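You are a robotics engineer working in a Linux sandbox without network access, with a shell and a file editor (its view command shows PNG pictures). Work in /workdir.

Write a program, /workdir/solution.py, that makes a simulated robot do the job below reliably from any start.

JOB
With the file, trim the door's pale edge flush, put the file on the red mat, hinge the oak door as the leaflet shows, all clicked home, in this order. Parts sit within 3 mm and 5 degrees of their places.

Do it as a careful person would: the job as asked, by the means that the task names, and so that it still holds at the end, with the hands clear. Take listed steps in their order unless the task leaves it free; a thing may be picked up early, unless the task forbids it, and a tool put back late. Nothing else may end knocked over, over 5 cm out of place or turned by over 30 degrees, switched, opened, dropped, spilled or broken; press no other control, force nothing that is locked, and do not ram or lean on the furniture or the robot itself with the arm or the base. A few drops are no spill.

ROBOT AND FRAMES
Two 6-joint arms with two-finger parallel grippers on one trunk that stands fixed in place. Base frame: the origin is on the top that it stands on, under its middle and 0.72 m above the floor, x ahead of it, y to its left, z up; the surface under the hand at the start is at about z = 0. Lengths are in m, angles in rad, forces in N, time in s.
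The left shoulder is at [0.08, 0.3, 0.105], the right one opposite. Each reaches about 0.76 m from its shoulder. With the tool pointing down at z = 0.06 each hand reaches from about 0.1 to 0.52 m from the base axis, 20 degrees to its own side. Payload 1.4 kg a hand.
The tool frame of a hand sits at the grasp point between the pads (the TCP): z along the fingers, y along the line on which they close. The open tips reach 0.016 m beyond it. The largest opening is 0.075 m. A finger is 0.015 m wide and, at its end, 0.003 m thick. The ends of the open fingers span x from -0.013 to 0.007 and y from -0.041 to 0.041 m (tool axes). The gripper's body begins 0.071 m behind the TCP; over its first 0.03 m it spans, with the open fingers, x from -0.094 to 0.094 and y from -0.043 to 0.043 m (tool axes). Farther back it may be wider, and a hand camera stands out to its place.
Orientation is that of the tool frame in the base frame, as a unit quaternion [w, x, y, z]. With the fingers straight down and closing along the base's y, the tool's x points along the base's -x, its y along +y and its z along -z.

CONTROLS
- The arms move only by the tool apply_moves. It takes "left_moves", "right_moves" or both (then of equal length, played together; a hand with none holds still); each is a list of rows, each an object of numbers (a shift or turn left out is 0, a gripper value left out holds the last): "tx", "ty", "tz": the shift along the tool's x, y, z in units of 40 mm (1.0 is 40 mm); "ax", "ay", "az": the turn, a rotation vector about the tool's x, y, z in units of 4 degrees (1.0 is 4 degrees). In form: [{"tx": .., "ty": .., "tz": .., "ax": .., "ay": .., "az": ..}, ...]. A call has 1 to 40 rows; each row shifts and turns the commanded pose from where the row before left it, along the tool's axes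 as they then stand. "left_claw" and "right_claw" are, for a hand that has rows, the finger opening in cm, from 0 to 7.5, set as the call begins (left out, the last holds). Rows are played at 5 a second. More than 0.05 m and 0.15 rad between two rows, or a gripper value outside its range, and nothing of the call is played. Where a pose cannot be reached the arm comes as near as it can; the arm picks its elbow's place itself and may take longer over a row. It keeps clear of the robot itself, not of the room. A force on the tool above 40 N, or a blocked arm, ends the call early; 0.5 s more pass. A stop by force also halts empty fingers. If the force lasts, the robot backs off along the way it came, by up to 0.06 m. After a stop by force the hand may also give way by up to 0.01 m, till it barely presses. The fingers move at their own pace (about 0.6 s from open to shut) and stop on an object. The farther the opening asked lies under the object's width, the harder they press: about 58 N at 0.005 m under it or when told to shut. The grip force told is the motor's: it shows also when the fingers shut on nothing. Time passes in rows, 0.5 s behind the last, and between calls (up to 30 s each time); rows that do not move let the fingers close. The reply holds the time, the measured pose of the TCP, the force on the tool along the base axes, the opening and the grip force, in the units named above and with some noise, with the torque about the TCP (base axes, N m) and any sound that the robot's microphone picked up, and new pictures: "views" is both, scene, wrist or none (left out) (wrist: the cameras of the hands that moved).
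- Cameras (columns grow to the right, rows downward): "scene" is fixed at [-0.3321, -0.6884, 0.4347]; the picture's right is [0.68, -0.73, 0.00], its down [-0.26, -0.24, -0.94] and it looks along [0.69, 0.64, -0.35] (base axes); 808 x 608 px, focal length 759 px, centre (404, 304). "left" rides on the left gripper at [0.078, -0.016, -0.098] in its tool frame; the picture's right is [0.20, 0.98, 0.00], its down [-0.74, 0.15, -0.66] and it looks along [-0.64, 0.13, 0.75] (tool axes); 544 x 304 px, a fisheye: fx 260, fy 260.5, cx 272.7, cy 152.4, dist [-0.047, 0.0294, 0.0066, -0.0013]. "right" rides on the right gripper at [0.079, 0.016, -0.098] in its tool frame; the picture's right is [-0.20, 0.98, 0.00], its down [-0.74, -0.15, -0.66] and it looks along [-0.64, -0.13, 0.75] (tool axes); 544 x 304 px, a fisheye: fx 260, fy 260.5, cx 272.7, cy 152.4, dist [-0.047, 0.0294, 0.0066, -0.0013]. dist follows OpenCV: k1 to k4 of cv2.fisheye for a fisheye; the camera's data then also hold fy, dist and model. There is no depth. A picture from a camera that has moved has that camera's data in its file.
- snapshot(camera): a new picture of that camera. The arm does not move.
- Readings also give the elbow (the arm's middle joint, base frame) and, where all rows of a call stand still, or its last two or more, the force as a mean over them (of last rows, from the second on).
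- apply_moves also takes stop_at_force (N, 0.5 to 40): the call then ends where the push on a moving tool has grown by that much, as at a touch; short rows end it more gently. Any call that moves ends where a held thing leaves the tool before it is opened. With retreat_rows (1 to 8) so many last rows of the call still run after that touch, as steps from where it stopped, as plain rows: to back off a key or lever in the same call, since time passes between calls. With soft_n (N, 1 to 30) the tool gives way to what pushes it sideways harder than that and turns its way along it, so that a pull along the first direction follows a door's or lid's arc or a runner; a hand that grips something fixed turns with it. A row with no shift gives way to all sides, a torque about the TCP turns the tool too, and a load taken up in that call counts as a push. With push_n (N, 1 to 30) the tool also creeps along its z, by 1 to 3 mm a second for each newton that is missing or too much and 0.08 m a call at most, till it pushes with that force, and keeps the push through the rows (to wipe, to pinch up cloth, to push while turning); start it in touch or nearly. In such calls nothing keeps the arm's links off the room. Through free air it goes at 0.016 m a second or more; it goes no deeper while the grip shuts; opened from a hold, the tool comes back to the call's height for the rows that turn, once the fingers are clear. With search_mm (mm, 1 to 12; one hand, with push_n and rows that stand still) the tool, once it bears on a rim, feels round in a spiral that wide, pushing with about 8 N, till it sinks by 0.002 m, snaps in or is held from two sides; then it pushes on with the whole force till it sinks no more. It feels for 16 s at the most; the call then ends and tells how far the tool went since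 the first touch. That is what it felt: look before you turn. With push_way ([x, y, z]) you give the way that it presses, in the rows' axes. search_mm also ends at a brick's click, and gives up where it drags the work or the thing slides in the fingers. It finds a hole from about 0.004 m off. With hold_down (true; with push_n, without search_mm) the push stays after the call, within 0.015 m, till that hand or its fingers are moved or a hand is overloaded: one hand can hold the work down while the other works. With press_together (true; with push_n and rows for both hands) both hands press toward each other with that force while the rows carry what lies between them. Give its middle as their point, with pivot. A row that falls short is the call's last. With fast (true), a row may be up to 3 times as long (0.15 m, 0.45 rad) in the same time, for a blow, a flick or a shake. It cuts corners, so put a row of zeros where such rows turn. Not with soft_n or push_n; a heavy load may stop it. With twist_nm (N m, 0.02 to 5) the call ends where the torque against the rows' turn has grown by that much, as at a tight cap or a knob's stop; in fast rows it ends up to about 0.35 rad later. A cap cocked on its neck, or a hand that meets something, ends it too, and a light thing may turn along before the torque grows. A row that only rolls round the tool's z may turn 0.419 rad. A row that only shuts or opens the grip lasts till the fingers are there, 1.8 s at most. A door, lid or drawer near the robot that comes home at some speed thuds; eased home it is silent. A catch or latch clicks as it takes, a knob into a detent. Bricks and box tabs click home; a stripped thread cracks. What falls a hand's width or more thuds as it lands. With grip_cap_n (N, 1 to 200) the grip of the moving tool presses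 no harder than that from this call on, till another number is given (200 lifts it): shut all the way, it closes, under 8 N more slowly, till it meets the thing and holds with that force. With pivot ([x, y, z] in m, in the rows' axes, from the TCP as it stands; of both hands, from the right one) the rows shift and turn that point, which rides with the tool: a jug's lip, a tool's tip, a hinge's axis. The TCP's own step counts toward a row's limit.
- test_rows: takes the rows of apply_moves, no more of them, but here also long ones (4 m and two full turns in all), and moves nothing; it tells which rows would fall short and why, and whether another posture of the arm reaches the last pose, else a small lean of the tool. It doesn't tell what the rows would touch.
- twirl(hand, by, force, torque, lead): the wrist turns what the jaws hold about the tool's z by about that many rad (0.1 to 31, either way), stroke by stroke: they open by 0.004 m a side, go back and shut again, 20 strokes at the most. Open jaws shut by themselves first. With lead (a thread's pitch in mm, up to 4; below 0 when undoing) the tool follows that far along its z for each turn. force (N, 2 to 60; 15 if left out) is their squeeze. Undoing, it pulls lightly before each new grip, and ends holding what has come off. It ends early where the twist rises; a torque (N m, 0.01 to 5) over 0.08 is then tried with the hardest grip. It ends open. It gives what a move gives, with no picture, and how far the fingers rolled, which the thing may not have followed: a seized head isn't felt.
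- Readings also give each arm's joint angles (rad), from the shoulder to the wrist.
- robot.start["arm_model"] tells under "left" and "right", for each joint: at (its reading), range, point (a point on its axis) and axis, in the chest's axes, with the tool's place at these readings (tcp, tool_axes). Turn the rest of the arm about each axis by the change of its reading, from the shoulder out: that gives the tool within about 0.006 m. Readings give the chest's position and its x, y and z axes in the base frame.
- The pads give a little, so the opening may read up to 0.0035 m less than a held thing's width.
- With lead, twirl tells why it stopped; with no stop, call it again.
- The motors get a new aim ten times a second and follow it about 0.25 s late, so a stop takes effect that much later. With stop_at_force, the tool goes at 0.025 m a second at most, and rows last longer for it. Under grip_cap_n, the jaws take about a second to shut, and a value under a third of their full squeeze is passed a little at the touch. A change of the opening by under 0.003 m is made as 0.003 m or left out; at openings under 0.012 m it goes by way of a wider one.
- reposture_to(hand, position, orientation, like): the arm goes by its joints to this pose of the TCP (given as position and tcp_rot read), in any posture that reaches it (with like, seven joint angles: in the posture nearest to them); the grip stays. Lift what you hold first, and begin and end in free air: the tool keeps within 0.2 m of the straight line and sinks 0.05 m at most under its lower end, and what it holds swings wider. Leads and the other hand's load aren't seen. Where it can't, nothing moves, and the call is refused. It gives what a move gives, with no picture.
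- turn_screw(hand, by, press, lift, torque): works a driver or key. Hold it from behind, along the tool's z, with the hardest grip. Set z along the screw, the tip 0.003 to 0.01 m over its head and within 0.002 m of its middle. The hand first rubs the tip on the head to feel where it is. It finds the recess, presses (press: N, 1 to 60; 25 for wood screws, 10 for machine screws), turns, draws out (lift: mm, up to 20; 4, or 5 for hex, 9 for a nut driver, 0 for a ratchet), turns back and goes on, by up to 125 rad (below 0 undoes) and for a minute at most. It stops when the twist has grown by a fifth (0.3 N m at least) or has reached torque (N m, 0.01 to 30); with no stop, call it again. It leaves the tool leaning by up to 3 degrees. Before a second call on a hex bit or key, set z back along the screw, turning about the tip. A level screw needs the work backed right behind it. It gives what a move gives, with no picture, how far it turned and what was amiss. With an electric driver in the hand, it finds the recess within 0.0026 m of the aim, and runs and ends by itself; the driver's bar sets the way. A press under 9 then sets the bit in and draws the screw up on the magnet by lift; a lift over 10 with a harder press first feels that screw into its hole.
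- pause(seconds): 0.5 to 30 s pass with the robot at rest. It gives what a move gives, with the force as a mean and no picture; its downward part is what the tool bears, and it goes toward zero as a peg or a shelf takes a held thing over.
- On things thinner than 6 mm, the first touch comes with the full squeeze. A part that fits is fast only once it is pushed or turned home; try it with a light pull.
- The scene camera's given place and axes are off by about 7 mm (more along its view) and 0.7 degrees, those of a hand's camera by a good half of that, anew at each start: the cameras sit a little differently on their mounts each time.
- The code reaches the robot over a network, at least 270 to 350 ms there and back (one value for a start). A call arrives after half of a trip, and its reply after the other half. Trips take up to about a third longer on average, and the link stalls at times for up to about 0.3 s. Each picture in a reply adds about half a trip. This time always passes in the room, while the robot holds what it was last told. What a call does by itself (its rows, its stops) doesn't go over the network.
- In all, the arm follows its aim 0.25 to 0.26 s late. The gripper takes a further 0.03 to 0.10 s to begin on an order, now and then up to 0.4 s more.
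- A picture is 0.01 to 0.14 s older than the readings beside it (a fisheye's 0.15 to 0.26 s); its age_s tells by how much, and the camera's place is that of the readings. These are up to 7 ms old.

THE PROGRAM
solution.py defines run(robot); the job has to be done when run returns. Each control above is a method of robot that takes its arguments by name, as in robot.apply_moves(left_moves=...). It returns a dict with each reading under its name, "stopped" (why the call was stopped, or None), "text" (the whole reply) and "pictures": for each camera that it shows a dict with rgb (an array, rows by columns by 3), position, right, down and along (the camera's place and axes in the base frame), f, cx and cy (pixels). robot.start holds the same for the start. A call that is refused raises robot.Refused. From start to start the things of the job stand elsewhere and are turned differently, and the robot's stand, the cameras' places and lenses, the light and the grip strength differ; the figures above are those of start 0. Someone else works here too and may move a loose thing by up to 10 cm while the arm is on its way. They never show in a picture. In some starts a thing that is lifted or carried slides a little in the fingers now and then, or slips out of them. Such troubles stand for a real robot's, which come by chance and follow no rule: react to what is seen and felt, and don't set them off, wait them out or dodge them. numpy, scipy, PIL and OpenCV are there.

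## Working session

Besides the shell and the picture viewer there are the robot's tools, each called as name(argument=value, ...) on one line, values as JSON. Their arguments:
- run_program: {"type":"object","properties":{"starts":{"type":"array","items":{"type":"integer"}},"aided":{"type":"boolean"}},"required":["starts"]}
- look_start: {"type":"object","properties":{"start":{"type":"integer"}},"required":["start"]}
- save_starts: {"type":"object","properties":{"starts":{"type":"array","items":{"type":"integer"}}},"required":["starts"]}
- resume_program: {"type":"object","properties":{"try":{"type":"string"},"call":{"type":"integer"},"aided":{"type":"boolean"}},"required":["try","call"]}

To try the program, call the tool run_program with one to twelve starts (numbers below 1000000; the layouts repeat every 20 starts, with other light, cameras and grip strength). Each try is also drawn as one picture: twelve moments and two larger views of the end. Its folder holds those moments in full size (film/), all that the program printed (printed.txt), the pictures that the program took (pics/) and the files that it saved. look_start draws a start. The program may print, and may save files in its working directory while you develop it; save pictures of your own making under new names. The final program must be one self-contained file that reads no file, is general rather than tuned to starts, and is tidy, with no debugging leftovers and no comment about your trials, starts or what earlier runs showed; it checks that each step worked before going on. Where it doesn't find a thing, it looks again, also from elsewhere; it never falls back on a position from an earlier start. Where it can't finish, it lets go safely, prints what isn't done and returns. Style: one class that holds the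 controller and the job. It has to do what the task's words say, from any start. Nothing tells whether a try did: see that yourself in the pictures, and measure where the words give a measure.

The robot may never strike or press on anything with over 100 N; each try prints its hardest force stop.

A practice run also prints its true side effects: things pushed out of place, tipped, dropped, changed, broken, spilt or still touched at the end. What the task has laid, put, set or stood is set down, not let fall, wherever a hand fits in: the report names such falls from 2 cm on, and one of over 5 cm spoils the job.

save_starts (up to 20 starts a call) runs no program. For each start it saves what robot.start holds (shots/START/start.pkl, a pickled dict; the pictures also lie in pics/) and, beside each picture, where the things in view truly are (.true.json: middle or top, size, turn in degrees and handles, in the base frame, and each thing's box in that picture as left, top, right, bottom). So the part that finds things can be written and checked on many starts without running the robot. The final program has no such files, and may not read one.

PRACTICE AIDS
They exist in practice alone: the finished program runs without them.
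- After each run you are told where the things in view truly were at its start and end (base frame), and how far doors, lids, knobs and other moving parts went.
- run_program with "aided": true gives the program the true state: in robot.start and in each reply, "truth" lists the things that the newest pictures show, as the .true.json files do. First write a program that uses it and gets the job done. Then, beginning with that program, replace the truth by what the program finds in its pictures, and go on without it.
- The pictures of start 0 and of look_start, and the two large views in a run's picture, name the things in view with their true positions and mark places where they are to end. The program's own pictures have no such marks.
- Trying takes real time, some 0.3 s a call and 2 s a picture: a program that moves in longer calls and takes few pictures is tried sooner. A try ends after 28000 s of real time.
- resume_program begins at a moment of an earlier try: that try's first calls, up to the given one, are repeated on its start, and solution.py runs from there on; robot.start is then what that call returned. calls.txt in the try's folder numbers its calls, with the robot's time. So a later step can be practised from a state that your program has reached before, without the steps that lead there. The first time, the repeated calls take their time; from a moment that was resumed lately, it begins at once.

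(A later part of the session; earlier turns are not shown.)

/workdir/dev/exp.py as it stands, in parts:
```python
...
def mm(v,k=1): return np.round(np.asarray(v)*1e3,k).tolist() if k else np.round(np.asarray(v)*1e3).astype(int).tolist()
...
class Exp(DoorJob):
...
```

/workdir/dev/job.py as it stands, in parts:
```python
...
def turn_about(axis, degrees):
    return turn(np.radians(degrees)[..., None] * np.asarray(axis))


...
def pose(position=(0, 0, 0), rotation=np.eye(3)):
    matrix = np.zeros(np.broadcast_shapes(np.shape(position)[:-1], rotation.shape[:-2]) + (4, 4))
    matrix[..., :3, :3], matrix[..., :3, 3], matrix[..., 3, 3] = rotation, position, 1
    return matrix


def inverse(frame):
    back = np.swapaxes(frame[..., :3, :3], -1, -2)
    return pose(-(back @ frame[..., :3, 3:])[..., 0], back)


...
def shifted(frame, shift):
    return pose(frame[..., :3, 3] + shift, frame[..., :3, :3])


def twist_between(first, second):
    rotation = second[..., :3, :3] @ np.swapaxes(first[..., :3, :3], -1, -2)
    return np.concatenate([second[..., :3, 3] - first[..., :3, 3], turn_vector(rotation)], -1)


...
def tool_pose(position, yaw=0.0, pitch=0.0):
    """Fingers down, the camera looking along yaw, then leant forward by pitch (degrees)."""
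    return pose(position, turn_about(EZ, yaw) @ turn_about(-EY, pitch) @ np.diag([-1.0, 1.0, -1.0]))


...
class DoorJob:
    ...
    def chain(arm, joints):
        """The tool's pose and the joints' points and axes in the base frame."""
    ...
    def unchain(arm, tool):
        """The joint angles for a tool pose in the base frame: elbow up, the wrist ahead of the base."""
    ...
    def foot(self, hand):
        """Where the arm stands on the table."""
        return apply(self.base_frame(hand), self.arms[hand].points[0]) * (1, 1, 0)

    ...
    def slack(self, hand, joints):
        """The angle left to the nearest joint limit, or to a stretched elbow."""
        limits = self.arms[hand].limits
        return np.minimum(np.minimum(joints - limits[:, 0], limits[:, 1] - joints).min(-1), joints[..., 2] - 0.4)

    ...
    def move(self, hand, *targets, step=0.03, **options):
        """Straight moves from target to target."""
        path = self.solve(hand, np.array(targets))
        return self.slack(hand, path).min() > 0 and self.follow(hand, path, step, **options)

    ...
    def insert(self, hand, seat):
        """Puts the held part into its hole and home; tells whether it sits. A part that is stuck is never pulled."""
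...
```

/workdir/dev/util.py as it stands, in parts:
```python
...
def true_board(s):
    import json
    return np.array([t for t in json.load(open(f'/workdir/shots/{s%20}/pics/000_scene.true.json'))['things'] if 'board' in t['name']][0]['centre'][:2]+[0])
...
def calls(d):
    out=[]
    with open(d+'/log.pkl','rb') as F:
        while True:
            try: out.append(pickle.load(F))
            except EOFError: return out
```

```bash
cd /workdir/runs; cat 029_start149/trace.txt | cut -c1-190 | grep -v "in hand\|shut miss" | head -64
```

```text
checkpoint trim call 10 real 44 wait 40 cpu 4
14    look v10 agree 0.97 twist [0.8, 3.7, 0.3]
15 v11 examine file [-8, -310, 29] t2 h32 share 0.73 err [-74.4, -46.8, 2.8] t1 y30.0
17 v12 hover file [-3, -304, 29] t1 h33 share 0.20 err [-68.5, -40.8, 2.8] t1 y30.0 moved [5.4, 6.7, 0.0, -0.0, 0.0, 0.6]
21    stretch [-0.15 -0.1 ] 2.5 2.327
29    stretch [-0.1  -0.04] 22.5 1.617
37    stretch [-0.06  0.01] 47.5 0.809
45    stretch [-0.01  0.06] 62.5 1.009
53    stretch [0.04 0.1 ] 67.5 2.089
58    stroked [-13.2, -10.7, -13.9, -4.1, 2.4, 1.1]
69 v22 examine file [-7, -309, 29] t2 h32 share 0.72 err [-75.4, -48.6, 2.8] t1 y31.0
71 v23 hover file [2, -304, 29] t2 h29 share 0.17 err [-69.0, -40.0, 2.8] t1 y31.0 moved [8.9, 4.5, 0.0, 0.0, -0.0, -3.5]
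77    stretch [0.04 0.1 ] 72.5 3.137
80    stroked [-11.6, -14.1, -13.7, -3.6, 2.6, 1.2]
91 v28 examine file [-7, -311, 29] t1 h32 share 0.69 err [-75.8, -49.1, 2.8] t1 y30.0
93 v29 hover file [1, -303, 29] t1 h32 share 0.18 err [-68.6, -40.1, 2.8] t1 y30.0 moved [7.7, 8.2, 0.0, 0.0, 0.0, -0.7]
99    stretch [0.04 0.1 ] 72.5 6.819
103    stroked [-11.8, -4.2, -7.7, -1.1, 2.0, 1.5]
114 v34 examine file [79, -261, 29] t2 h-147 share 0.70 err [137.5, 86.6, 2.8] t2 y30.0
114 PLAN file [79, -261, 29] t2 h-147 c inf left g25/0.0 y-147 p2 s0 -> [79, -261, 29] t2 h-147 y-147 p2 s0 stage
117 v36 examine file [-66, 27, 57] t2 h-154 share 0.12 err [-3.5, 366.4, 32.1] t2 y30.0
123 v41 examine file [-3, -312, 29] t2 h32 share 0.72 err [-76.4, -47.5, 2.8] t2 y30.0
125 v42 hover file [5, -307, 29] t2 h28 share 0.17 err [-70.7, -39.3, 2.8] t2 y30.0 moved [8.0, 4.1, 0.0, 0.0, -0.0, -3.5]
130    stretch [0.04 0.1 ] 67.5 5.995
133    stroked [-10.1, -11.6, -11.1, -3.3, 2.3, 0.6]
144 v47 examine file [-6, -310, 29] t2 h32 share 0.72 err [-75.9, -49.1, 2.8] t1 y30.0
146 v48 hover file [0, -305, 29] t2 h31 share 0.04 err [-70.7, -42.4, 2.8] t1 y30.0 moved [6.0, 5.4, 0.0, -0.0, 0.0, -1.1]
149 v50 examine file [-6, -311, 29] t1 h32 share 0.70 err [-76.1, -49.6, 2.8] t1 y30.0
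151 v51 hover file [-1, -305, 29] t1 h32 share 0.02 err [-70.8, -43.0, 2.8] t1 y30.0 moved [5.5, 6.3, 0.0, 0.0, 0.0, -0.2]
157    stretch [0.04 0.1 ] 72.5 3.026
161    stroked [-22.4, -9.9, -23.2, -4.4, 3.0, 4.3]
171 v56 examine file [0, -308, 29] t2 h32 share 0.67 err [-78.6, -50.0, 2.8] t2 y30.0
173 v57 hover file [12, -302, 29] t2 h28 share 0.15 err [-69.6, -39.2, 2.8] t2 y30.0 moved [12.0, 5.7, 0.0, -0.0, -0.0, -4.2]
179    stretch [0.04 0.1 ] 72.5 11.128
184    stroked [-21.2, 0.1, -11.6, -1.2, 2.9, 4.0]
195 v62 examine file [-4, -310, 29] t2 h32 share 0.70 err [-77.3, -49.2, 2.8] t2 y30.0
197 v63 hover file [3, -301, 29] t2 h33 share 0.18 err [-69.4, -40.3, 2.8] t2 y30.0 moved [7.8, 9.1, 0.0, 0.0, -0.0, 0.1]
201    stretch [0.04 0.1 ] 67.5 9.98
204    stroked [-13.6, -13.6, -15.2, -4.1, 2.3, 0.8]
215 v68 examine file [-8, -312, 29] t2 h32 share 0.72 err [-75.9, -47.8, 2.8] t1 y30.0
217 v69 hover file [-2, -308, 29] t2 h31 share 0.03 err [-71.2, -41.4, 2.8] t1 y30.0 moved [6.0, 4.4, 0.0, -0.0, -0.0, -1.8]
220 v71 examine file [-8, -312, 29] t2 h32 share 0.72 err [-76.0, -47.7, 2.8] t1 y30.0
222 v72 hover file [-1, -308, 29] t2 h30 share 0.03 err [-70.5, -40.5, 2.8] t1 y30.0 moved [7.0, 4.5, 0.0, 0.0, 0.0, -2.2]
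228    stretch [0.04 0.1 ] 72.5 7.021
232    stroked [-22.4, -12.5, -23.8, -4.7, 3.0, 4.2]
242 v77 examine file [0, -308, 29] t2 h32 share 0.73 err [-77.2, -47.8, 2.8] t2 y30.0
244 v78 hover file [8, -300, 29] t2 h32 share 0.15 err [-69.2, -40.8, 2.8] t2 y30.0 moved [7.9, 7.3, 0.0, -0.0, 0.0, 0.2]
248    stretch [0.04 0.1 ] 72.5 14.977
251    stroked [-22.7, -13.6, -20.9, -4.1, 3.9, 4.9]
262 v83 examine file [-4, -310, 29] t2 h32 share 0.72 err [-75.8, -48.3, 2.8] t1 y30.0
264 v84 hover file [3, -302, 29] t2 h32 share 0.20 err [-69.0, -40.7, 2.8] t1 y30.0 moved [6.7, 7.6, 0.0, 0.0, 0.0, 0.1]
268    stretch [0.04 0.1 ] 67.5 14.996
271    stroked [-12.4, -12.9, -14.0, -4.0, 2.3, 0.7]
282 v89 examine file [-5, -309, 29] t2 h32 share 0.73 err [-75.2, -46.9, 2.8] t1 y30.0
284 v90 hover file [2, -306, 29] t1 h30 share 0.04 err [-69.2, -41.0, 2.8] t1 y30.0 moved [7.4, 3.5, 0.0, -0.0, -0.0, -2.1]
287 v92 examine file [-6, -310, 29] t2 h32 share 0.71 err [-75.7, -48.2, 2.8] t1 y30.0
289 v93 hover file [1, -309, 29] t2 h29 share 0.02 err [-70.8, -43.1, 2.8] t1 y30.0 moved [7.1, 1.3, 0.0, 0.0, -0.0, -3.2]
295    stretch [0.04 0.1 ] 72.5 11.038
299    stroked [-23.4, -12.7, -23.8, -4.5, 3.3, 4.1]
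310 v99 examine file [-1, -309, 29] t2 h32 share 0.66 err [-77.0, -49.3, 2.8] t2 y30.0
312 v100 hover file [8, -301, 29] t2 h31 share 0.15 err [-69.1, -40.5, 2.8] t2 y30.0 moved [8.5, 7.8, 0.0, -0.0, 0.0, -0.8]
317    stretch [0.04 0.1 ] 72.5 19.079
325    stretch [0.1  0.15] 72.5 3.13
329    stroked [-12.1, 1.0, -6.4, -1.1, 1.9, 1.8]
```

```bash
cd /workdir/dev; grep -n -A16 "^def filing_pose\|^def filing_contact" src/30_shapes.py | cut -d- -f2- ; sed -n 1,124p src/30_shapes.py
```

```text
194:def filing_contact(yaw):
    """The point of the blade, just beyond the fingers, that bears on the door's edge."""
    ahead = 0.006 + (0.004 + 0.003 * np.abs(np.sin(np.radians(yaw)))) / np.cos(np.radians(yaw))
    return np.stack(np.broadcast_arrays(FILE_GRIP + ahead, -0.0125 * np.sign(yaw), -0.003), -1)


200:def filing_pose(y, yaw):
    """The file with its tip a little raised, on the edge at y or as near to that as it can go without running off."""
    last = DOOR_HALF[1] - 0.022
    edge = np.stack(np.broadcast_arrays(EDGE_X, np.sign(yaw) * np.minimum(np.sign(yaw) * y, last), DOOR_TOP), -1)
    return pose(edge, turn_about(EZ, yaw) @ turn_about(EY, -3.5)) @ pose(-filing_contact(yaw))


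# ---------------------------------------------------------------------- fitting shapes to pictures


def make_window(view, spot, radius, boxes=(BOARD_BOX, DOOR_BOX)):
    """What a view shows round spot, as a plain camera would see it: edge maps at three blurs.

    A map holds the way to the paler side, as long as the edge is sure, and how far the sight reaches.
    """
    eye, focal = view.frame[:3, 3], 300.0
    along = unit(spot - eye)

# ---------------------------------------------------------------------- the shapes of things


def rectangle(x_from, x_to, half_width):
    return [(x_to, half_width), (x_from, half_width), (x_from, -half_width), (x_to, -half_width)]


def circle(radius, x=0.0, count=20):
    return ring((x, 0, 0), radius, count)[0][:, :2]


def prism(outline, low, high, shade=0, axes=np.eye(3)):
    """A convex solid along the third of axes; its shade is 1 if it is pale, -1 if it is dark and 0 if it mirrors."""
    bottom, top = (np.c_[outline, np.full(len(outline), z)] @ axes for z in (low, high))
    normals = np.vstack([unit(np.cross(np.roll(top, -1, 0) - top, axes[2])), axes[2], -axes[2]])
    edges = [line(rim[i - 1], rim[i], 0.002) for rim in (bottom, top) for i in range(len(rim))]
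    rims = sum(len(points) for points, _ in edges)
    edges += [line(first, second, 0.002) for first, second in zip(bottom, top)]
    points, tangents = (np.vstack(part) for part in zip(*edges))
    return Record(normals=normals, offsets=(normals * np.vstack([top, top[0], bottom[0]])).sum(1),
                  points=points, tangents=tangents, corners=np.vstack([bottom, top]), shade=shade,
                  sharp=(np.arange(len(points)) < rims) | (len(outline) < 12))


def front_of(solids, points, way):
    """For sight lines through points, along way to the eye: how far ahead the nearest surface is, and its shade."""
    ahead, shade = np.full(len(points), -np.inf), np.zeros(len(points))
    for solid in solids:
        slopes = solid.normals @ way + 1e-12
        steps = (solid.offsets - points @ solid.normals.T) / slopes
        enter, leave = steps[:, slopes < 0].max(1), steps[:, slopes > 0].min(1)
        nearer = (enter < leave) & (leave > ahead)
        ahead[nearer], shade[nearer] = leave[nearer], solid.shade
    return ahead, shade


def edge_table(solids, count, middle, radius):
    """For each way of looking, in steps of 10 degrees, count points within radius of middle on the edges that show.

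    A row holds the point, the way across the edge to its paler side, the length that it stands
    for (mm), and whether the paler side is known.
    """
    points, tangents = np.vstack([s.points for s in solids]), np.vstack([s.tangents for s in solids])
    near = length(points - middle) <= radius
    points, tangents, sharp = points[near], tangents[near], np.concatenate([solid.sharp for solid in solids])[near]
    table = np.zeros((19, 36, count, 8), np.float32)
    for row, column in np.ndindex(19, 36):
        way = turn_about(EZ, 10.0 * column) @ turn_about(EY, 10.0 * row + 0.1) @ EZ
        across = np.cross(tangents, way)
        (first, shade), (second, other) = (front_of(solids, points + side * 1e-4 * unit(across), way) for side in (1, -1))
        rim = np.minimum(first, second) < -0.01
        shown = (np.maximum(first, second) < np.where(sharp, 0.0008, 0.002)) & (sharp | rim)
        weights = 2 * length(across) * shown * np.where(rim | (shade != other), 1, np.where(shade < 0, 0.15, 0.6))
        picked = np.searchsorted(np.cumsum(weights), (np.arange(count) + 0.5) / count * weights.sum())
        table[row, column] = np.c_[points, unit(across) * np.where(shade < other, -1, 1)[:, None],
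                                   np.full(len(points), weights.sum() / count), shade != other][picked]
    return table


def make_grips(choices, turns):
    """Tool poses, with their widths and costs, on a part that looks the same in so many turns about z.

    A choice gives the line that the fingers close on, the width, the point between the pads, how far
    the tips reach beyond it, and a cost; the tool may stand at any angle round that line.
    """
    frames = []
    for closing, _, middle, depth, _ in choices:
        along = np.eye(3)[np.flatnonzero(closing == 0)[-1]]
        angles = np.arange(0.0, 360 / turns if abs(closing[2]) == 1 else 360, 4.0)
        rotations = turn_about(closing, angles) @ np.c_[np.cross(closing, along), closing, along]
        frames.append(pose(middle, rotations) @ pose((0.3 * depth - 0.0015, 0, depth - TIP[2])))
    widths, costs = (np.repeat([choice[i] for choice in choices], [len(some) for some in frames]) for i in (1, 4))
    return Record(frames=np.concatenate(frames), widths=widths, costs=costs)


def make_shape(name, solids, count, rests, turns, grips, focus=None):
    """A kind of thing, which looks the same in so many turns about z.

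    The keys of rests are the angles about x in which it can lie, the values the cost of leaving it so on its way.
    Focus is the middle and radius of the piece that is sought in pictures, if that is not all of it.
    """
    corners, costs = np.vstack([solid.corners for solid in solids]), list(rests.values())
    rests, twins = turn_about(EX, np.array(list(rests), float)), turn_about(EZ, np.arange(turns) * 360.0 / turns)
    middle, radius = focus or ((corners.min(0) + corners.max(0)) / 2, length(np.ptp(corners, axis=0)) / 2)
    return Record(name=name, solids=solids, table=edge_table(solids, count, middle, radius), corners=corners,
                  outline=np.vstack([corners] + [solid.points[::6] for solid in solids]),
                  middle=middle, radius=radius,
                  rests=rests, rest_costs=costs, ups=(rests[:, 2] @ twins).reshape(-1, 3), twins=pose(rotation=twins),
                  grips=make_grips(grips, turns))


def make_shapes():
    """Each part's origin lies on the face that it is seated with."""
    flange = [(0.018, 0.017), (-0.001, 0.032), (-0.0185, 0.032), (-0.0185, -0.032), (-0.001, -0.032), (0.018, -0.017)]
    hinge = [prism(circle(0.017), -0.011, 0), prism(flange, 0, 0.0026),
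             prism(rectangle(-0.0128, 0.011, 0.0104), 0.0026, FLANGE_TOP, -1),
             prism(rectangle(-0.0036, 0.0085, 0.006), FLANGE_TOP, 0.0126),
             prism(rectangle(0.0085, 0.069, 0.0075), 0.008, ARM_TOP - 0.0002),
             prism(rectangle(SLOT_X - 0.0102, SLOT_X + 0.0105, 0.003), ARM_TOP - 0.0002, ARM_TOP),
             prism(circle(0.0035, 0.0635, 12), ARM_TOP - 0.0002, ARM_TOP)]
    hinge_grips = [(closing, 0.015, (x, 0, 0.016), 0.005, cost)
                   for closing in (EY, -EY) for x, cost in ((0.017, 0), (0.024, 0.4), (0.034, 1.5))]
    pin = [prism(circle(0.0065), 0, 0.0095, 1), prism(circle(0.0022, count=12), -0.0117, 0, 1)]
    pin_grips = [(EY, 0.013, (0, 0, 0.0055), depth, cost) for depth, cost in ((0.0035, 0), (0.0016, 0.4))]
    pin_grips += [(closing, 0.022, (0, 0, -0.001), 0.004, 2) for closing in (EZ, -EZ)]
    pin_grips += [(turn_about(EX, askew) @ EY, 0.015, (0, 0, 0.005), 0.0016, 5) for askew in (-50.0, -30.0, 30.0, 50.0)]
    cover = [prism(rectangle(-0.0182, 0.0182, 0.0079), 0, 0.0073, -1),
             prism(rectangle(-0.01, 0.01, 0.0025), -0.0061, 0, -1)]
    cover_grips = [(closing, width, (0, 0, z), depth, cost + more)
                   for closing, width, cost in ((EY, 0.016, 0), (EX, 0.037, 0.4))
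                   for z, depth, more in ((0.0042, 0.0024, 0), (0.0053, 0.0013, 0.5))]
    along_x = np.array([EY, EZ, EX])
    blade = [(0.1885, 0.0118), (-0.06, 0.0118), (-0.0746, 0.005), (-0.0746, -0.005), (-0.06, -0.0118), (0.1885, -0.0118)]
    file = [prism(blade, -0.0027, 0.0027), prism(circle(0.0073, count=12), -0.086, -0.0746, 1, along_x),
            prism(circle(0.0105, count=12), -0.14, -0.086, -1, along_x),
            prism(circle(0.011, count=12), -0.1885, -0.14, -1, along_x)]
    file_grips = [(closing, 0.025, (FILE_GRIP, 0, 0), 0.0055, 0) for closing in (EY, -EY)]
    return {"file": make_shape("file", file, 100, {0: 2}, 1, file_grips, (-0.078 * EX, 0.028)),
            "hinge": make_shape("hinge", hinge, 160, {0: 2}, 1, hinge_grips),
            "pin": make_shape("pin", pin, 50, {0: 2, 90: 2, 180: 2}, 24, pin_grips),
            "cover": make_shape("cover", cover, 64, {0: 2, 41: 5, 90: 2, 180: 2}, 2, cover_grips)}
```

```bash
cd /workdir/dev; python - <<'E'
from exp import *
C=calls('/workdir/runs/029_start149')
for n,f,k,o in C:
    if 38<=n<=59 or 77<=n<=80:
        fl=[(mm(np.array(t['centre'])-true_board(9),0),t['yaw'],t['tilt']) for t in o.get('truth',[]) or [] if t['name']=='file']
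        print(n,o['time'],len(k.get('right_moves',[])),mm(np.array(o['right_position'])-true_board(9)),o['right_force'],o['right_ft_torque'],o['right_grip_width'],fl if k.get('views')=='wrist' else '')
E
tail -n 12 ../runs/029_start149/trace.txt | cut -c1-200; grep -h "stretch\|stroked\|ridges" ../runs/029_start148/trace.txt ../runs/029_start150/trace.txt | cut -c1-200
```

```text
38 179.4 10 [-166.2, -57.6, 75.5] [-0.2, 0.3, -0.5] [0.01, -0.02, -0.02] 0.0224 [([-136, -22, 67], 47.0, 4)]
39 181.0 2 [-167.0, -59.7, 62.4] [-0.6, 0.1, 3.7] [0.01, -0.11, -0.02] 0.0224 
40 188.9 35 [-168.3, -63.0, 61.7] [0.2, 1.5, 6.0] [0.1, -0.2, 0.01] 0.0224 
41 196.9 36 [-166.0, -61.1, 62.0] [-0.2, 2.3, 6.6] [0.13, -0.16, 0.02] 0.0224 
42 204.9 36 [-167.1, -60.6, 61.6] [-1.0, 1.3, 5.9] [0.11, -0.2, 0.02] 0.0224 
43 213.1 36 [-170.4, -62.0, 61.4] [-2.1, 0.9, 7.2] [0.14, -0.24, 0.04] 0.0224 
44 221.1 36 [-166.4, -61.2, 61.6] [-0.5, 0.8, 6.5] [0.08, -0.2, 0.05] 0.0224 
45 223.1 6 [-166.4, -56.2, 74.5] [-0.1, -0.9, -2.2] [0.03, -0.01, 0.0] 0.0224 
46 225.8 8 [-168.6, -17.7, 76.1] [0.8, 0.7, -1.1] [0.01, 0.0, -0.02] 0.0224 [([-150, 25, 68], 63.0, 4)]
47 227.4 2 [-167.6, -19.0, 62.2] [-0.5, -1.4, 0.7] [0.05, -0.09, 0.04] 0.0224 
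48 235.2 35 [-166.7, -22.3, 62.1] [-0.6, 1.1, 5.9] [0.18, -0.19, -0.02] 0.0224 
49 243.3 36 [-168.0, -22.0, 62.0] [0.4, 0.6, 5.0] [0.21, -0.19, 0.04] 0.0224 
50 251.4 36 [-169.3, -22.2, 61.4] [-0.5, 1.3, 5.2] [0.17, -0.16, 0.01] 0.0224 
51 259.4 36 [-169.3, -24.3, 61.1] [0.2, 1.0, 4.6] [0.21, -0.16, -0.02] 0.0224 
52 267.5 36 [-167.1, -22.9, 61.1] [-0.5, 1.7, 4.9] [0.15, -0.16, 0.03] 0.0224 
53 269.5 6 [-165.6, -15.2, 77.9] [-0.2, 0.7, -2.9] [0.01, -0.01, 0.03] 0.0224 
54 272.1 7 [-167.5, 29.1, 81.9] [-0.9, 0.9, -2.2] [0.01, -0.03, 0.0] 0.0224 [([-152, 74, 76], 68.0, 7)]
55 273.8 3 [-167.2, 28.4, 78.9] [0.0, -0.5, -3.0] [0.01, -0.06, 0.03] 0.0224 [([-153, 73, 69], 68.0, 3)]
56 275.8 3 [-166.5, 28.9, 64.0] [-0.2, -0.5, -2.6] [0.0, -0.03, 0.0] 0.0224 
57 283.8 35 [-167.3, 25.7, 62.6] [-0.7, 2.2, 6.8] [0.24, -0.19, 0.02] 0.0224 
58 291.8 36 [-180.7, 12.0, 51.3] [-1.5, 0.9, 2.0] [0.22, -0.15, 0.19] 0.0224 
59 293.4 4 [-180.1, 18.4, 63.8] [-0.2, -1.7, -2.6] [0.04, -0.07, 0.01] 0.0224 
77 344.5 5 [-38.5, -329.7, 59.3] [-0.3, 0.0, -3.1] [-0.05, -0.06, 0.03] 0.0224 
78 351.0 27 [-167.8, 21.4, 75.0] [-0.2, 0.5, -0.7] [-0.01, -0.01, -0.03] 0.0224 [([-157, 69, 66], 73.0, 4)]
79 352.6 2 [-165.3, 19.1, 63.2] [0.5, 1.0, -1.9] [-0.01, -0.01, 0.0] 0.0224 
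80 360.5 35 [-179.0, -0.4, 48.7] [-1.6, 1.5, 1.5] [0.12, -0.08, 0.15] 0.0224 
363 v112 hover file [0, -303, 29] t2 h32 share 0.07 err [-68.7, -40.6, 2.8] t1 y30.0 moved [6.6, 6.2, 0.0, -0.0, 0.0, -0.2]
366 v114 examine file [-6, -309, 29] t2 h32 share 0.71 err [-75.0, -46.6, 2.8] t1 y30.0
368 v115 hover file [1, -304, 29] t2 h31 share 0.07 err [-68.9, -40.1, 2.8] t1 y30.0 moved [6.8, 5.3, 0.0, 0.0, -0.0, -1.0]
373  shut miss [1.6, -0.4, 1.0, 0.2, -0.3, 0.0] w 0.0224
374    stretch [0.1  0.15] 72.5 2.619
375 v116  in hand [5.5, 5.3, 10.0] share -0.00 agree 0.81 [-159, 112, 61] t7 h73 err [-26.9, -83.7, 1.1] t3 y72.0
376    look v117 agree 0.59 twist [-0.2, -0.2, -0.1]
376 v117  in hand [-6.0, -5.9, -11.0] share -0.02 agree 0.59 [-157, 114, 78] t14 h72 err [-26.9, -81.4, -21.8] t14 y71.0
377 v118  in hand [6.0, 5.9, 11.0] share -0.00 agree 0.78 [-158, 115, 60] t7 h73 err [-27.4, -83.6, 2.4] t3 y72.0
378 v119  in hand [0.6, 0.5, 1.0] share -0.01 agree 0.72 [0, -303, 40] t2 h30 err [-78.6, -40.6, -4.9] t5 y29.0
RESULT the edge is not flush all along
end call 383 real 1485 wait 1417 cpu 62
21    stretch [-0.15 -0.1 ] -12.5 3.7
33    stretch [-0.1  -0.04] 2.5 2.337
42    stretch [-0.06  0.01] 27.5 1.253
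50    stretch [-0.01  0.06] 52.5 0.627
66    stretch [-0.01  0.06] 47.5 1.434
74    stretch [0.04 0.1 ] 47.5 1.541
82    stretch [0.1  0.15] 47.5 1.634
103 ridges [0, 0, 0, 0, 1, 3, 4, 3, 8, 5, 4, 1, 1, 1, 0, 1, 0, 2, 1, 0, 0, 0, 0, 0, 2, 0, 2, 2, 0]
20    stretch [-0.15 -0.1 ] 47.5 1.413
28    stretch [-0.1  -0.04] 47.5 1.857
36    stretch [-0.06  0.01] 47.5 1.916
44    stretch [-0.01  0.06] 47.5 1.953
52    stretch [0.04 0.1 ] 57.5 2.657
60    stretch [0.1  0.15] -47.5 inf
70 ridges [0, 0, 0, 0, 1, 3, 3, 4, 8, 6, 6, 4, 1, 2, 3, 1, 1, 1, 1, 1, 2, 2, 1, 1, 2, 2, 3, 4, 1]
```

```bash
cd /workdir/dev; cat sv.py tv.py | head -60; python sv.py a.png 3 1 029_start149:13,116,117,118,48,115
```

```text
"""sv.py out cols scale run:n,n,n ..."""
import sys,glob; from util import *
out,cols,scale=sys.argv[1],int(sys.argv[2]),float(sys.argv[3]); ims=[]
for a in sys.argv[4:]:
    r,ns=a.split(':'); d=glob.glob(f'/workdir/runs/{r}*')[0]
    for n in ns.split(','):
        im=big(load(f'{d}/v{int(n):03d}.pkl'),scale,.8)[::-1,::-1].copy(); cv2.putText(im,f'{r}:{n}',(4,14),0,.45,(0,255,0)); ims.append(im)
save(out,grid(ims,cols))
from exp import *
SH=make_shapes()
def getv(run,n,j=None):
    d=glob.glob(f'/workdir/runs/{run}*')[0]; v=load(f'{d}/v{n:03d}.pkl'); v.smooth=cv2.GaussianBlur(v.rgb.astype(np.float32),(0,0),.7)
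    v.gripper=DoorJob.gripper_mask(None,v,v.tool,v.opening); return v
def overlay(v,items,scale=2,crop=None,gamma=.8):
    im=big(v,scale,gamma)
    for shape,F,col in items:
        way=unit((v.frame[:3,3]-apply(F,shape.middle))@F[:3,:3]); rows=shape.table[round(np.degrees(np.arccos(way[2]))/10),round(np.degrees(np.arctan2(way[1],way[0]))/10)%36]
        dots(im,v,apply(F,rows[:,:3]),scale,col,.9)
    if crop is not None:
        P,h=crop; c=np.round((project(v,P)+.5)*scale).astype(int); h*=scale; im=np.pad(im,((2*h,)*2,(2*h,)*2,(0,0)))[c[1]+h:c[1]+3*h,c[0]+h:c[0]+3*h]
    return im[::-1,::-1].copy()
def label(im,t): cv2.putText(im,t,(3,13),0,.45,(0,255,0)); return im
```

View /workdir/pics/a.png

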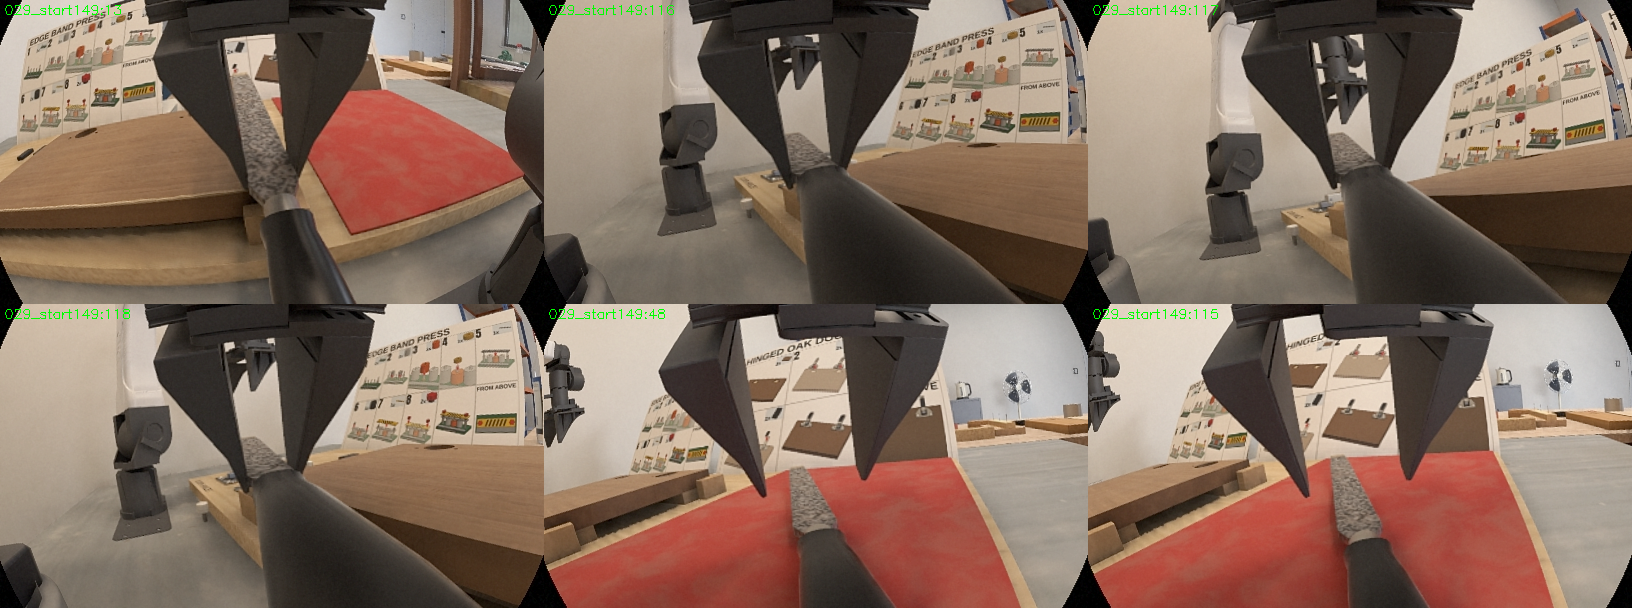

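```bash
cd /workdir/dev; ls ../runs/029_start150/v*.pkl | tail -8; grep -n -A24 "^def ridge_heights" src/*.py | cut -d- -f3-; python sv.py a.png 3 1 029_start150:9,19,20,21,22,23
```

```text
../runs/029_start150/v016.pkl
../runs/029_start150/v017.pkl
../runs/029_start150/v018.pkl
../runs/029_start150/v019.pkl
../runs/029_start150/v020.pkl
../runs/029_start150/v021.pkl
../runs/029_start150/v022.pkl
../runs/029_start150/v023.pkl
src/30_shapes.py:340:def ridge_heights(view, ys):
    """How much a pale line stands out along the door's near edge at each of ys, and whether the view can tell."""
    edge, steps = np.stack(np.broadcast_arrays(EDGE_X, ys, DOOR_TOP), 1), np.arange(-0.0035, 0.0061, 0.0005)
    sight = unit(edge - view.frame[:3, 3])
    grid = edge[:, None] + steps[:, None] * unit(np.cross(sight, EY))[:, None]
    light = np.log(cv2.blur(sample(view.smooth, project(view, grid))[..., 1], (1, 5)) + 8)
    before, behind = np.minimum.accumulate(light, 1), np.minimum.accumulate(light[:, ::-1], 1)[:, ::-1]
    free = in_sight(view, grid - 0.01 * sight[:, None]).all(1) & (sight[:, 0] > 0.27)
    return (light - np.maximum(before, behind))[:, 4:-5].max(1), cv2.erode(np.uint8(free), np.ones((9, 1)))[:, 0] > 0


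def blobs(view, grid, shade):
    """Small pale or dark patches on the grid that are less brown than wood, as (strength, spot)."""
    colours, seen = grid_colours(view, grid)
    image = shade * (colours[..., 2] if shade > 0 else colours.mean(2))
    around = np.maximum(*(cv2.morphologyEx(image, cv2.MORPH_OPEN, np.ones(size)) for size in ((27, 1), (1, 27))))
    if seen.sum() < 100:
        return []
    brown = colours[..., 0] - colours[..., 2]
    neutral = np.clip((max(np.percentile(brown[seen], 90), 0.45) - brown - 0.06) / 0.1, 0, 1)
    strength = cv2.GaussianBlur((image - around) * neutral * cv2.erode(np.uint8(seen), None), (0, 0), 2 - shade / 2)
    peaks = (strength == cv2.dilate(strength, np.ones((9, 9)))) & (strength > 0.08)
    return list(zip(strength[peaks], grid[peaks]))
```

View /workdir/pics/a.png

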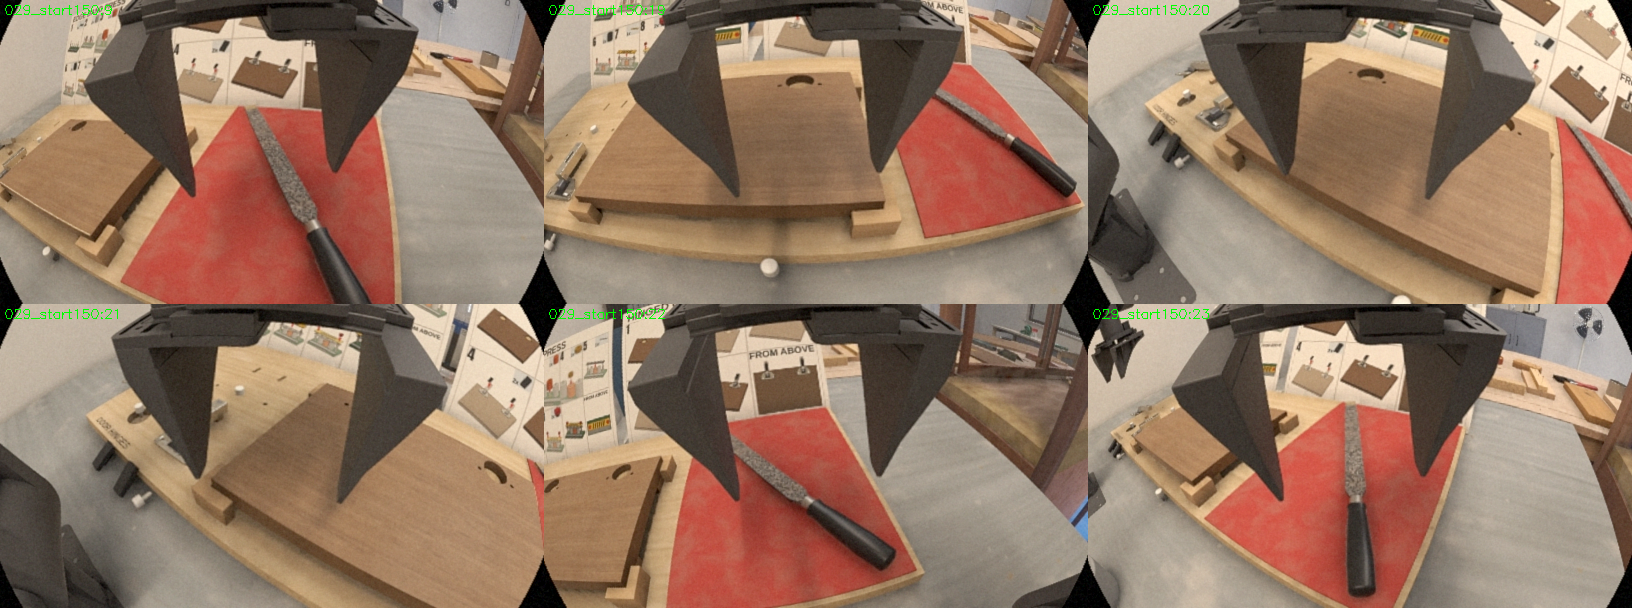

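```bash
cd /workdir/dev; python - <<'E'
from exp import *
for run,lay,a,b in (('139',19,176,206),('120',0,274,299)):
  C=calls('/workdir/runs/029_start'+run); print(run)
  for n,f,k,o in C:
    if a<=n<=b:
        fl=[(t['name'][-5:],mm(np.array(t['centre'])-true_board(lay),0),t['yaw'],t['tilt']) for t in o.get('truth',[]) or [] if t['name'].split()[-1] in('cover','hinge','door') and t['centre'][1]-true_board(lay)[1]<(0.2 if n<178 else .01)]
        h='right' if 'right_moves' in k else 'left'
        print(n,h[0],len(k.get(h+'_moves',[])),mm(np.array(o[h+'_position'])-true_board(lay)),o[h+'_force'],o[h+'_grip_width'],fl if k.get('views')=='wrist' else '')
E
python sv.py a.png 3 1 029_start139:67,68,69,71,72,73
```

```text
139
176 r 30 [-192.8, 182.6, 60.9] [0.4, 1.3, 0.4] 0.0459 [(' door', [-50, 1, 41], -90.0, 0), ('hinge', [52, -85, 56], -90.0, 0), ('hinge', [53, 85, 56], -90.0, 0), ('cover', [-197, 193, 6], 159.0, 41)]
177 r 4 [-192.2, 182.4, 30.1] [0.8, -0.3, 0.0] 0.0459 
178 r 1 [-189.9, 180.8, 24.8] [0.0, -0.5, -0.1] 0.0459 
179 r 1 [-191.2, 182.9, 24.7] [0.5, 1.7, -0.2] 0.0459 
180 r 1 [-192.3, 180.8, 27.3] [0.4, 0.5, -1.3] 0.0459 
181 r 5 [-191.8, 182.4, 29.3] [1.0, 0.0, -0.2] 0.0371 
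182 r 4 [-190.0, 182.2, 49.5] [1.1, 0.2, -0.9] 0.0371 
183 r 22 [70.6, -97.2, 101.7] [0.7, 0.5, 0.3] 0.0371 [(' door', [-50, 1, 41], -90.0, 0), ('hinge', [52, -85, 56], -90.0, 0), ('cover', [67, -90, 88], 89.0, 1)]
184 r 2 [68.6, -91.4, 93.5] [0.1, -0.6, 0.9] 0.0371 
185 r 14 [69.4, -95.0, 86.3] [0.6, 1.2, 4.2] 0.0371 [(' door', [-50, 0, 41], -90.0, 0), ('hinge', [52, -85, 55], -91.0, 0), ('cover', [67, -86, 74], 90.0, 2)]
186 r 22 [69.6, -95.0, 86.0] [0.5, 0.4, 5.8] 0.0371 [(' door', [-50, 0, 41], -90.0, 0), ('hinge', [52, -85, 55], -91.0, 0), ('cover', [66, -86, 74], 89.0, 1)]
187 r 7 [69.1, -96.5, 83.7] [2.0, 1.1, 20.1] 0.0371 
188 r 5 [67.8, -97.2, 82.1] [-0.3, 2.4, 24.2] 0.0371 
189 r 5 [67.1, -97.5, 78.4] [2.3, 2.0, 27.5] 0.0371 
190 r 25 [69.6, -95.6, 86.2] [-0.5, 1.5, 4.1] 0.0371 [(' door', [-50, 0, 41], -90.0, 0), ('hinge', [52, -86, 55], -91.0, 0), ('cover', [66, -86, 74], 90.0, 1)]
191 r 7 [69.3, -97.0, 84.0] [0.9, 1.0, 20.1] 0.0371 
192 r 5 [67.7, -97.5, 81.9] [1.0, 2.3, 23.5] 0.0371 
193 r 5 [67.2, -97.8, 78.3] [2.5, 1.5, 27.1] 0.0371 
194 r 7 [71.9, -86.0, 97.2] [-0.8, 0.1, -0.1] 0.0371 
195 r 5 [72.3, -85.9, 97.2] [0.9, -0.5, 0.2] 0.0459 
196 r 6 [71.9, -86.1, 126.0] [-0.1, -0.4, -0.8] 0.0459 
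197 r 23 [69.6, -87.9, 110.5] [1.2, 0.4, 0.1] 0.0 [(' door', [-50, 1, 41], -90.0, 0), ('hinge', [53, -83, 56], -89.0, 0), ('cover', [69, -78, 79], 89.0, 0)]
198 r 1 [69.0, -89.7, 104.3] [1.1, 0.6, 1.1] 0.0 
199 r 3 [68.7, -91.5, 99.3] [1.0, 0.6, 2.0] 0.0 
200 r 8 [61.7, -95.4, 85.8] [2.0, 0.7, 15.0] 0.0 
201 r 5 [61.4, -95.6, 85.4] [1.0, -0.1, 20.4] 0.0 
202 r 5 [59.6, -96.0, 83.5] [0.6, 0.4, 24.2] 0.0 
203 r 5 [66.3, -92.2, 90.3] [0.7, 0.0, -0.6] 0.0 
204 r 3 [70.0, -90.1, 124.4] [1.2, 0.2, 1.4] 0.0 
205 r 12 [43.3, -62.9, 133.3] [1.2, 0.5, -0.4] 0.0748 [(' door', [-50, 1, 41], -90.0, 0), ('hinge', [53, -83, 55], -89.0, 0), ('cover', [69, -81, 80], 0.0, 90)]
206 r 29 [49.0, -107.8, 134.3] [1.1, 1.4, -0.3] 0.0748 [(' door', [-50, 1, 41], -90.0, 0), ('hinge', [53, -83, 55], -89.0, 0), ('cover', [69, -81, 80], 0.0, 90)]
120
274 l 25 [58.9, -87.8, 105.9] [0.8, -1.9, 0.2] 0.0157 [(' door', [-51, 0, 41], -90.0, 0), ('hinge', [52, -85, 56], -90.0, 0), ('cover', [67, -84, 84], -91.0, 1)]
275 l 2 [59.0, -88.5, 100.2] [1.1, -2.3, 1.2] 0.0157 
276 l 14 [57.6, -89.1, 93.0] [0.0, 0.0, 6.5] 0.0157 [(' door', [-51, 0, 41], -90.0, 0), ('hinge', [52, -85, 55], -90.0, 0), ('cover', [66, -85, 73], -90.0, 0)]
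277 l 22 [58.0, -88.9, 92.9] [0.5, -1.2, 7.6] 0.0157 [(' door', [-51, 0, 41], -90.0, 0), ('hinge', [52, -85, 55], -90.0, 0), ('cover', [66, -85, 73], -90.0, 0)]
278 l 7 [54.8, -88.8, 89.4] [0.4, 0.4, 16.5] 0.0157 
279 l 5 [53.8, -88.4, 87.2] [1.4, -0.4, 20.4] 0.0157 
280 l 5 [53.1, -88.6, 85.1] [1.4, 0.7, 24.5] 0.0157 
281 l 25 [58.6, -88.4, 92.9] [0.5, -0.5, 7.8] 0.0157 [(' door', [-51, 0, 41], -90.0, 0), ('hinge', [52, -85, 55], -90.0, 1), ('cover', [67, -85, 73], -90.0, 1)]
282 l 7 [54.9, -89.1, 89.2] [1.3, -0.9, 18.2] 0.0157 
283 l 5 [53.9, -89.0, 86.6] [0.4, 0.5, 20.7] 0.0157 
284 l 5 [53.4, -88.9, 85.0] [1.8, 0.1, 25.3] 0.0157 
285 l 7 [58.1, -89.2, 94.6] [-1.8, 1.7, -2.6] 0.0157 
286 l 5 [61.5, -92.9, 96.1] [1.4, -1.4, 0.2] 0.0246 
287 l 4 [62.6, -90.7, 129.6] [-0.8, 1.4, -0.2] 0.0246 
288 l 26 [-52.5, 440.5, 175.6] [0.3, 0.3, -0.3] 0.0246 
289 r 19 [67.1, -84.8, 116.4] [0.5, 0.6, 0.1] 0.0 [(' door', [-51, 0, 41], -90.0, 0), ('hinge', [52, -85, 55], -90.0, 1), ('cover', [67, -85, 73], -90.0, 1)]
290 r 1 [68.1, -84.5, 107.0] [-0.6, -0.4, 0.0] 0.0 
291 r 1 [68.1, -85.5, 105.8] [1.9, 1.2, 1.1] 0.0 
292 r 2 [66.1, -82.9, 100.2] [1.3, 0.2, 0.3] 0.0 
293 r 7 [65.1, -86.1, 94.3] [0.5, -0.3, 16.0] 0.0 
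294 r 5 [65.3, -86.0, 93.3] [0.7, 0.6, 19.4] 0.0 
295 r 5 [73.1, -85.9, 84.8] [1.8, 1.4, 20.2] 0.0 
296 r 4 [67.0, -85.4, 98.9] [0.5, -0.9, -0.7] 0.0 
297 r 3 [69.3, -85.0, 128.8] [-1.1, 0.5, -0.9] 0.0 
298 r 9 [53.9, -78.9, 126.2] [0.6, 0.2, 0.1] 0.075 [(' door', [-51, 0, 45], -90.0, 3), ('hinge', [52, -85, 54], -90.0, 5), ('cover', [68, -85, 71], -91.0, 5)]
299 r 27 [57.3, -105.2, 127.4] [0.9, 0.3, 0.6] 0.075 [(' door', [-51, 0, 45], -90.0, 3), ('hinge', [52, -85, 54], -90.0, 5), ('cover', [68, -85, 71], -91.0, 5)]
```

View /workdir/pics/a.png

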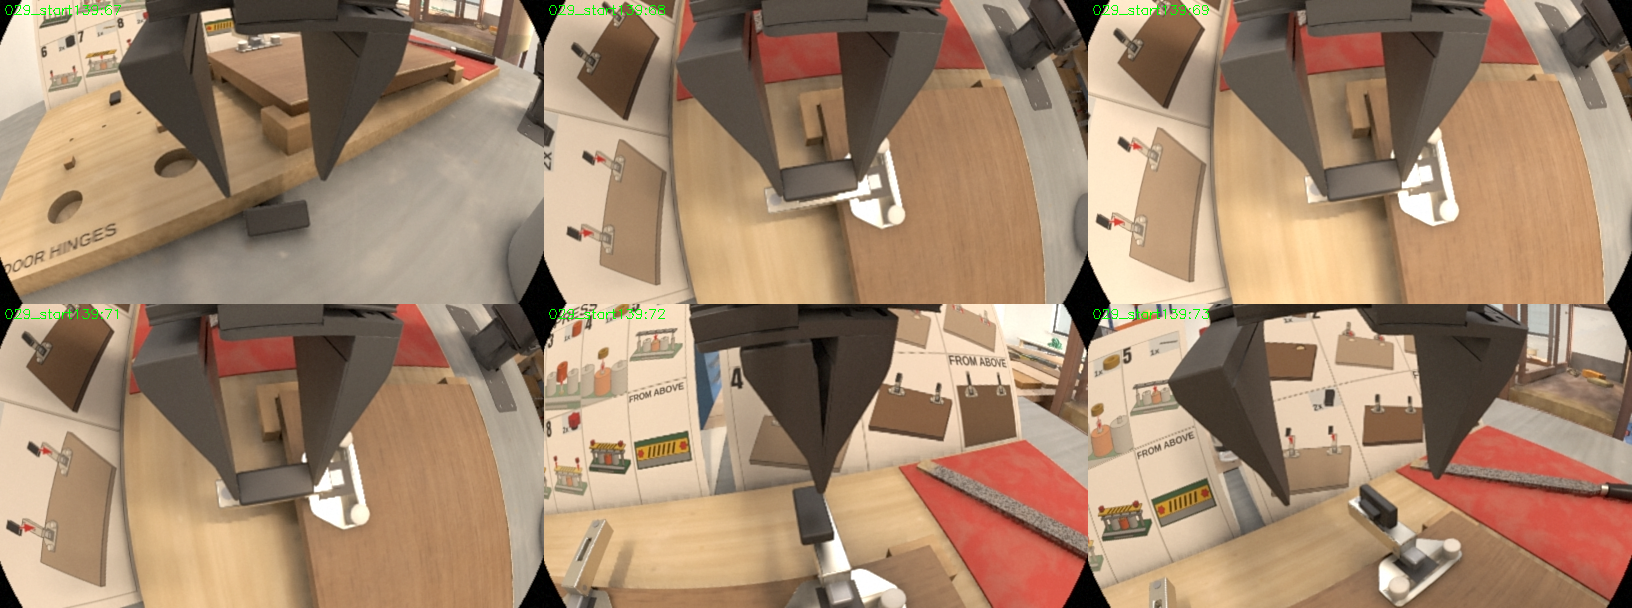

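```bash
cd /workdir
grep -h -o "heard: [a-z ,]*" runs/029*/trace.txt | sort | uniq -c
cat > solution.py <<'E'
import sys,re,time; sys.path.insert(0,'/workdir/dev')
from exp import *
def run(robot):
    j=Exp(robot); R=np.random.default_rng(int(j.num)); out=[]; k=j.num%12
    h='left' if k<9 else 'right'; other=HANDS[h=='left']; arm=j.arms[h]; sg=1 if h=='left' else -1
    claw=(.02,.045,.075)[k%3]
    j.move(other,tool_pose(j.foot(other)+(.2,-sg*.12,.18),-sg*20,5),rest=2); j.move(h,tool_pose(j.foot(h)+(.25,0,.14),0,5),rest=4,claw=claw)
    t0=time.time()
    while time.time()-t0<330:
        z=R.uniform(.012,.05) if R.random()<.6 else R.uniform(.05,.16); p=R.uniform(-50,50); s=R.uniform(-35,35)*(R.random()<.5)
        mode='own' if k<8 else 'pole' if k in(8,9) else 'other'
        if mode=='own': c=arm.points[0]*(1,1,0); b=R.uniform(-95,70)*sg; r=.25
        elif mode=='pole': c=np.zeros(3); b=R.uniform(-40,50)*sg; r=.28
        else: c=arm.points[0]*(1,-1,0); b=R.uniform(-100,10); r=.27
        u=turn_about(EZ,float(b))@EX; T0=tool_pose(c+u*r+z*EZ,R.uniform(-180,180),p)@pose(rotation=turn_about(EX,s))
        L=shifted(T0,np.outer(np.arange(33)*.007,-u)); q=j.unchain(arm,L); ok=j.slack(h,q)>.03
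        if not ok[:8].all(): continue
        n=33 if ok.all() else ok.argmin(); L=L[:n]
        A=j.chain(arm,np.linspace(arm.aim,q[0],7)[:-1])[0]; P=np.concatenate([A,L])
        t=twist_between(np.eye(4),inverse(P[:-1])@P[1:]); rows=[dict(zip(("tx","ty","tz","ax","ay","az"),row)) for row in (t/ROW_UNITS).round(5).tolist()]
        try: text=robot.test_rows(**{h+'_moves':rows})['text']
        except robot.Refused as e: text='refused '+str(e)
        out.append((h,mode,claw,P,text))
    pickle.dump((out,j.arms,j.reading),open('probes.pkl','wb')); print(len(out))
E
```

```text
     37 heard: snap
```

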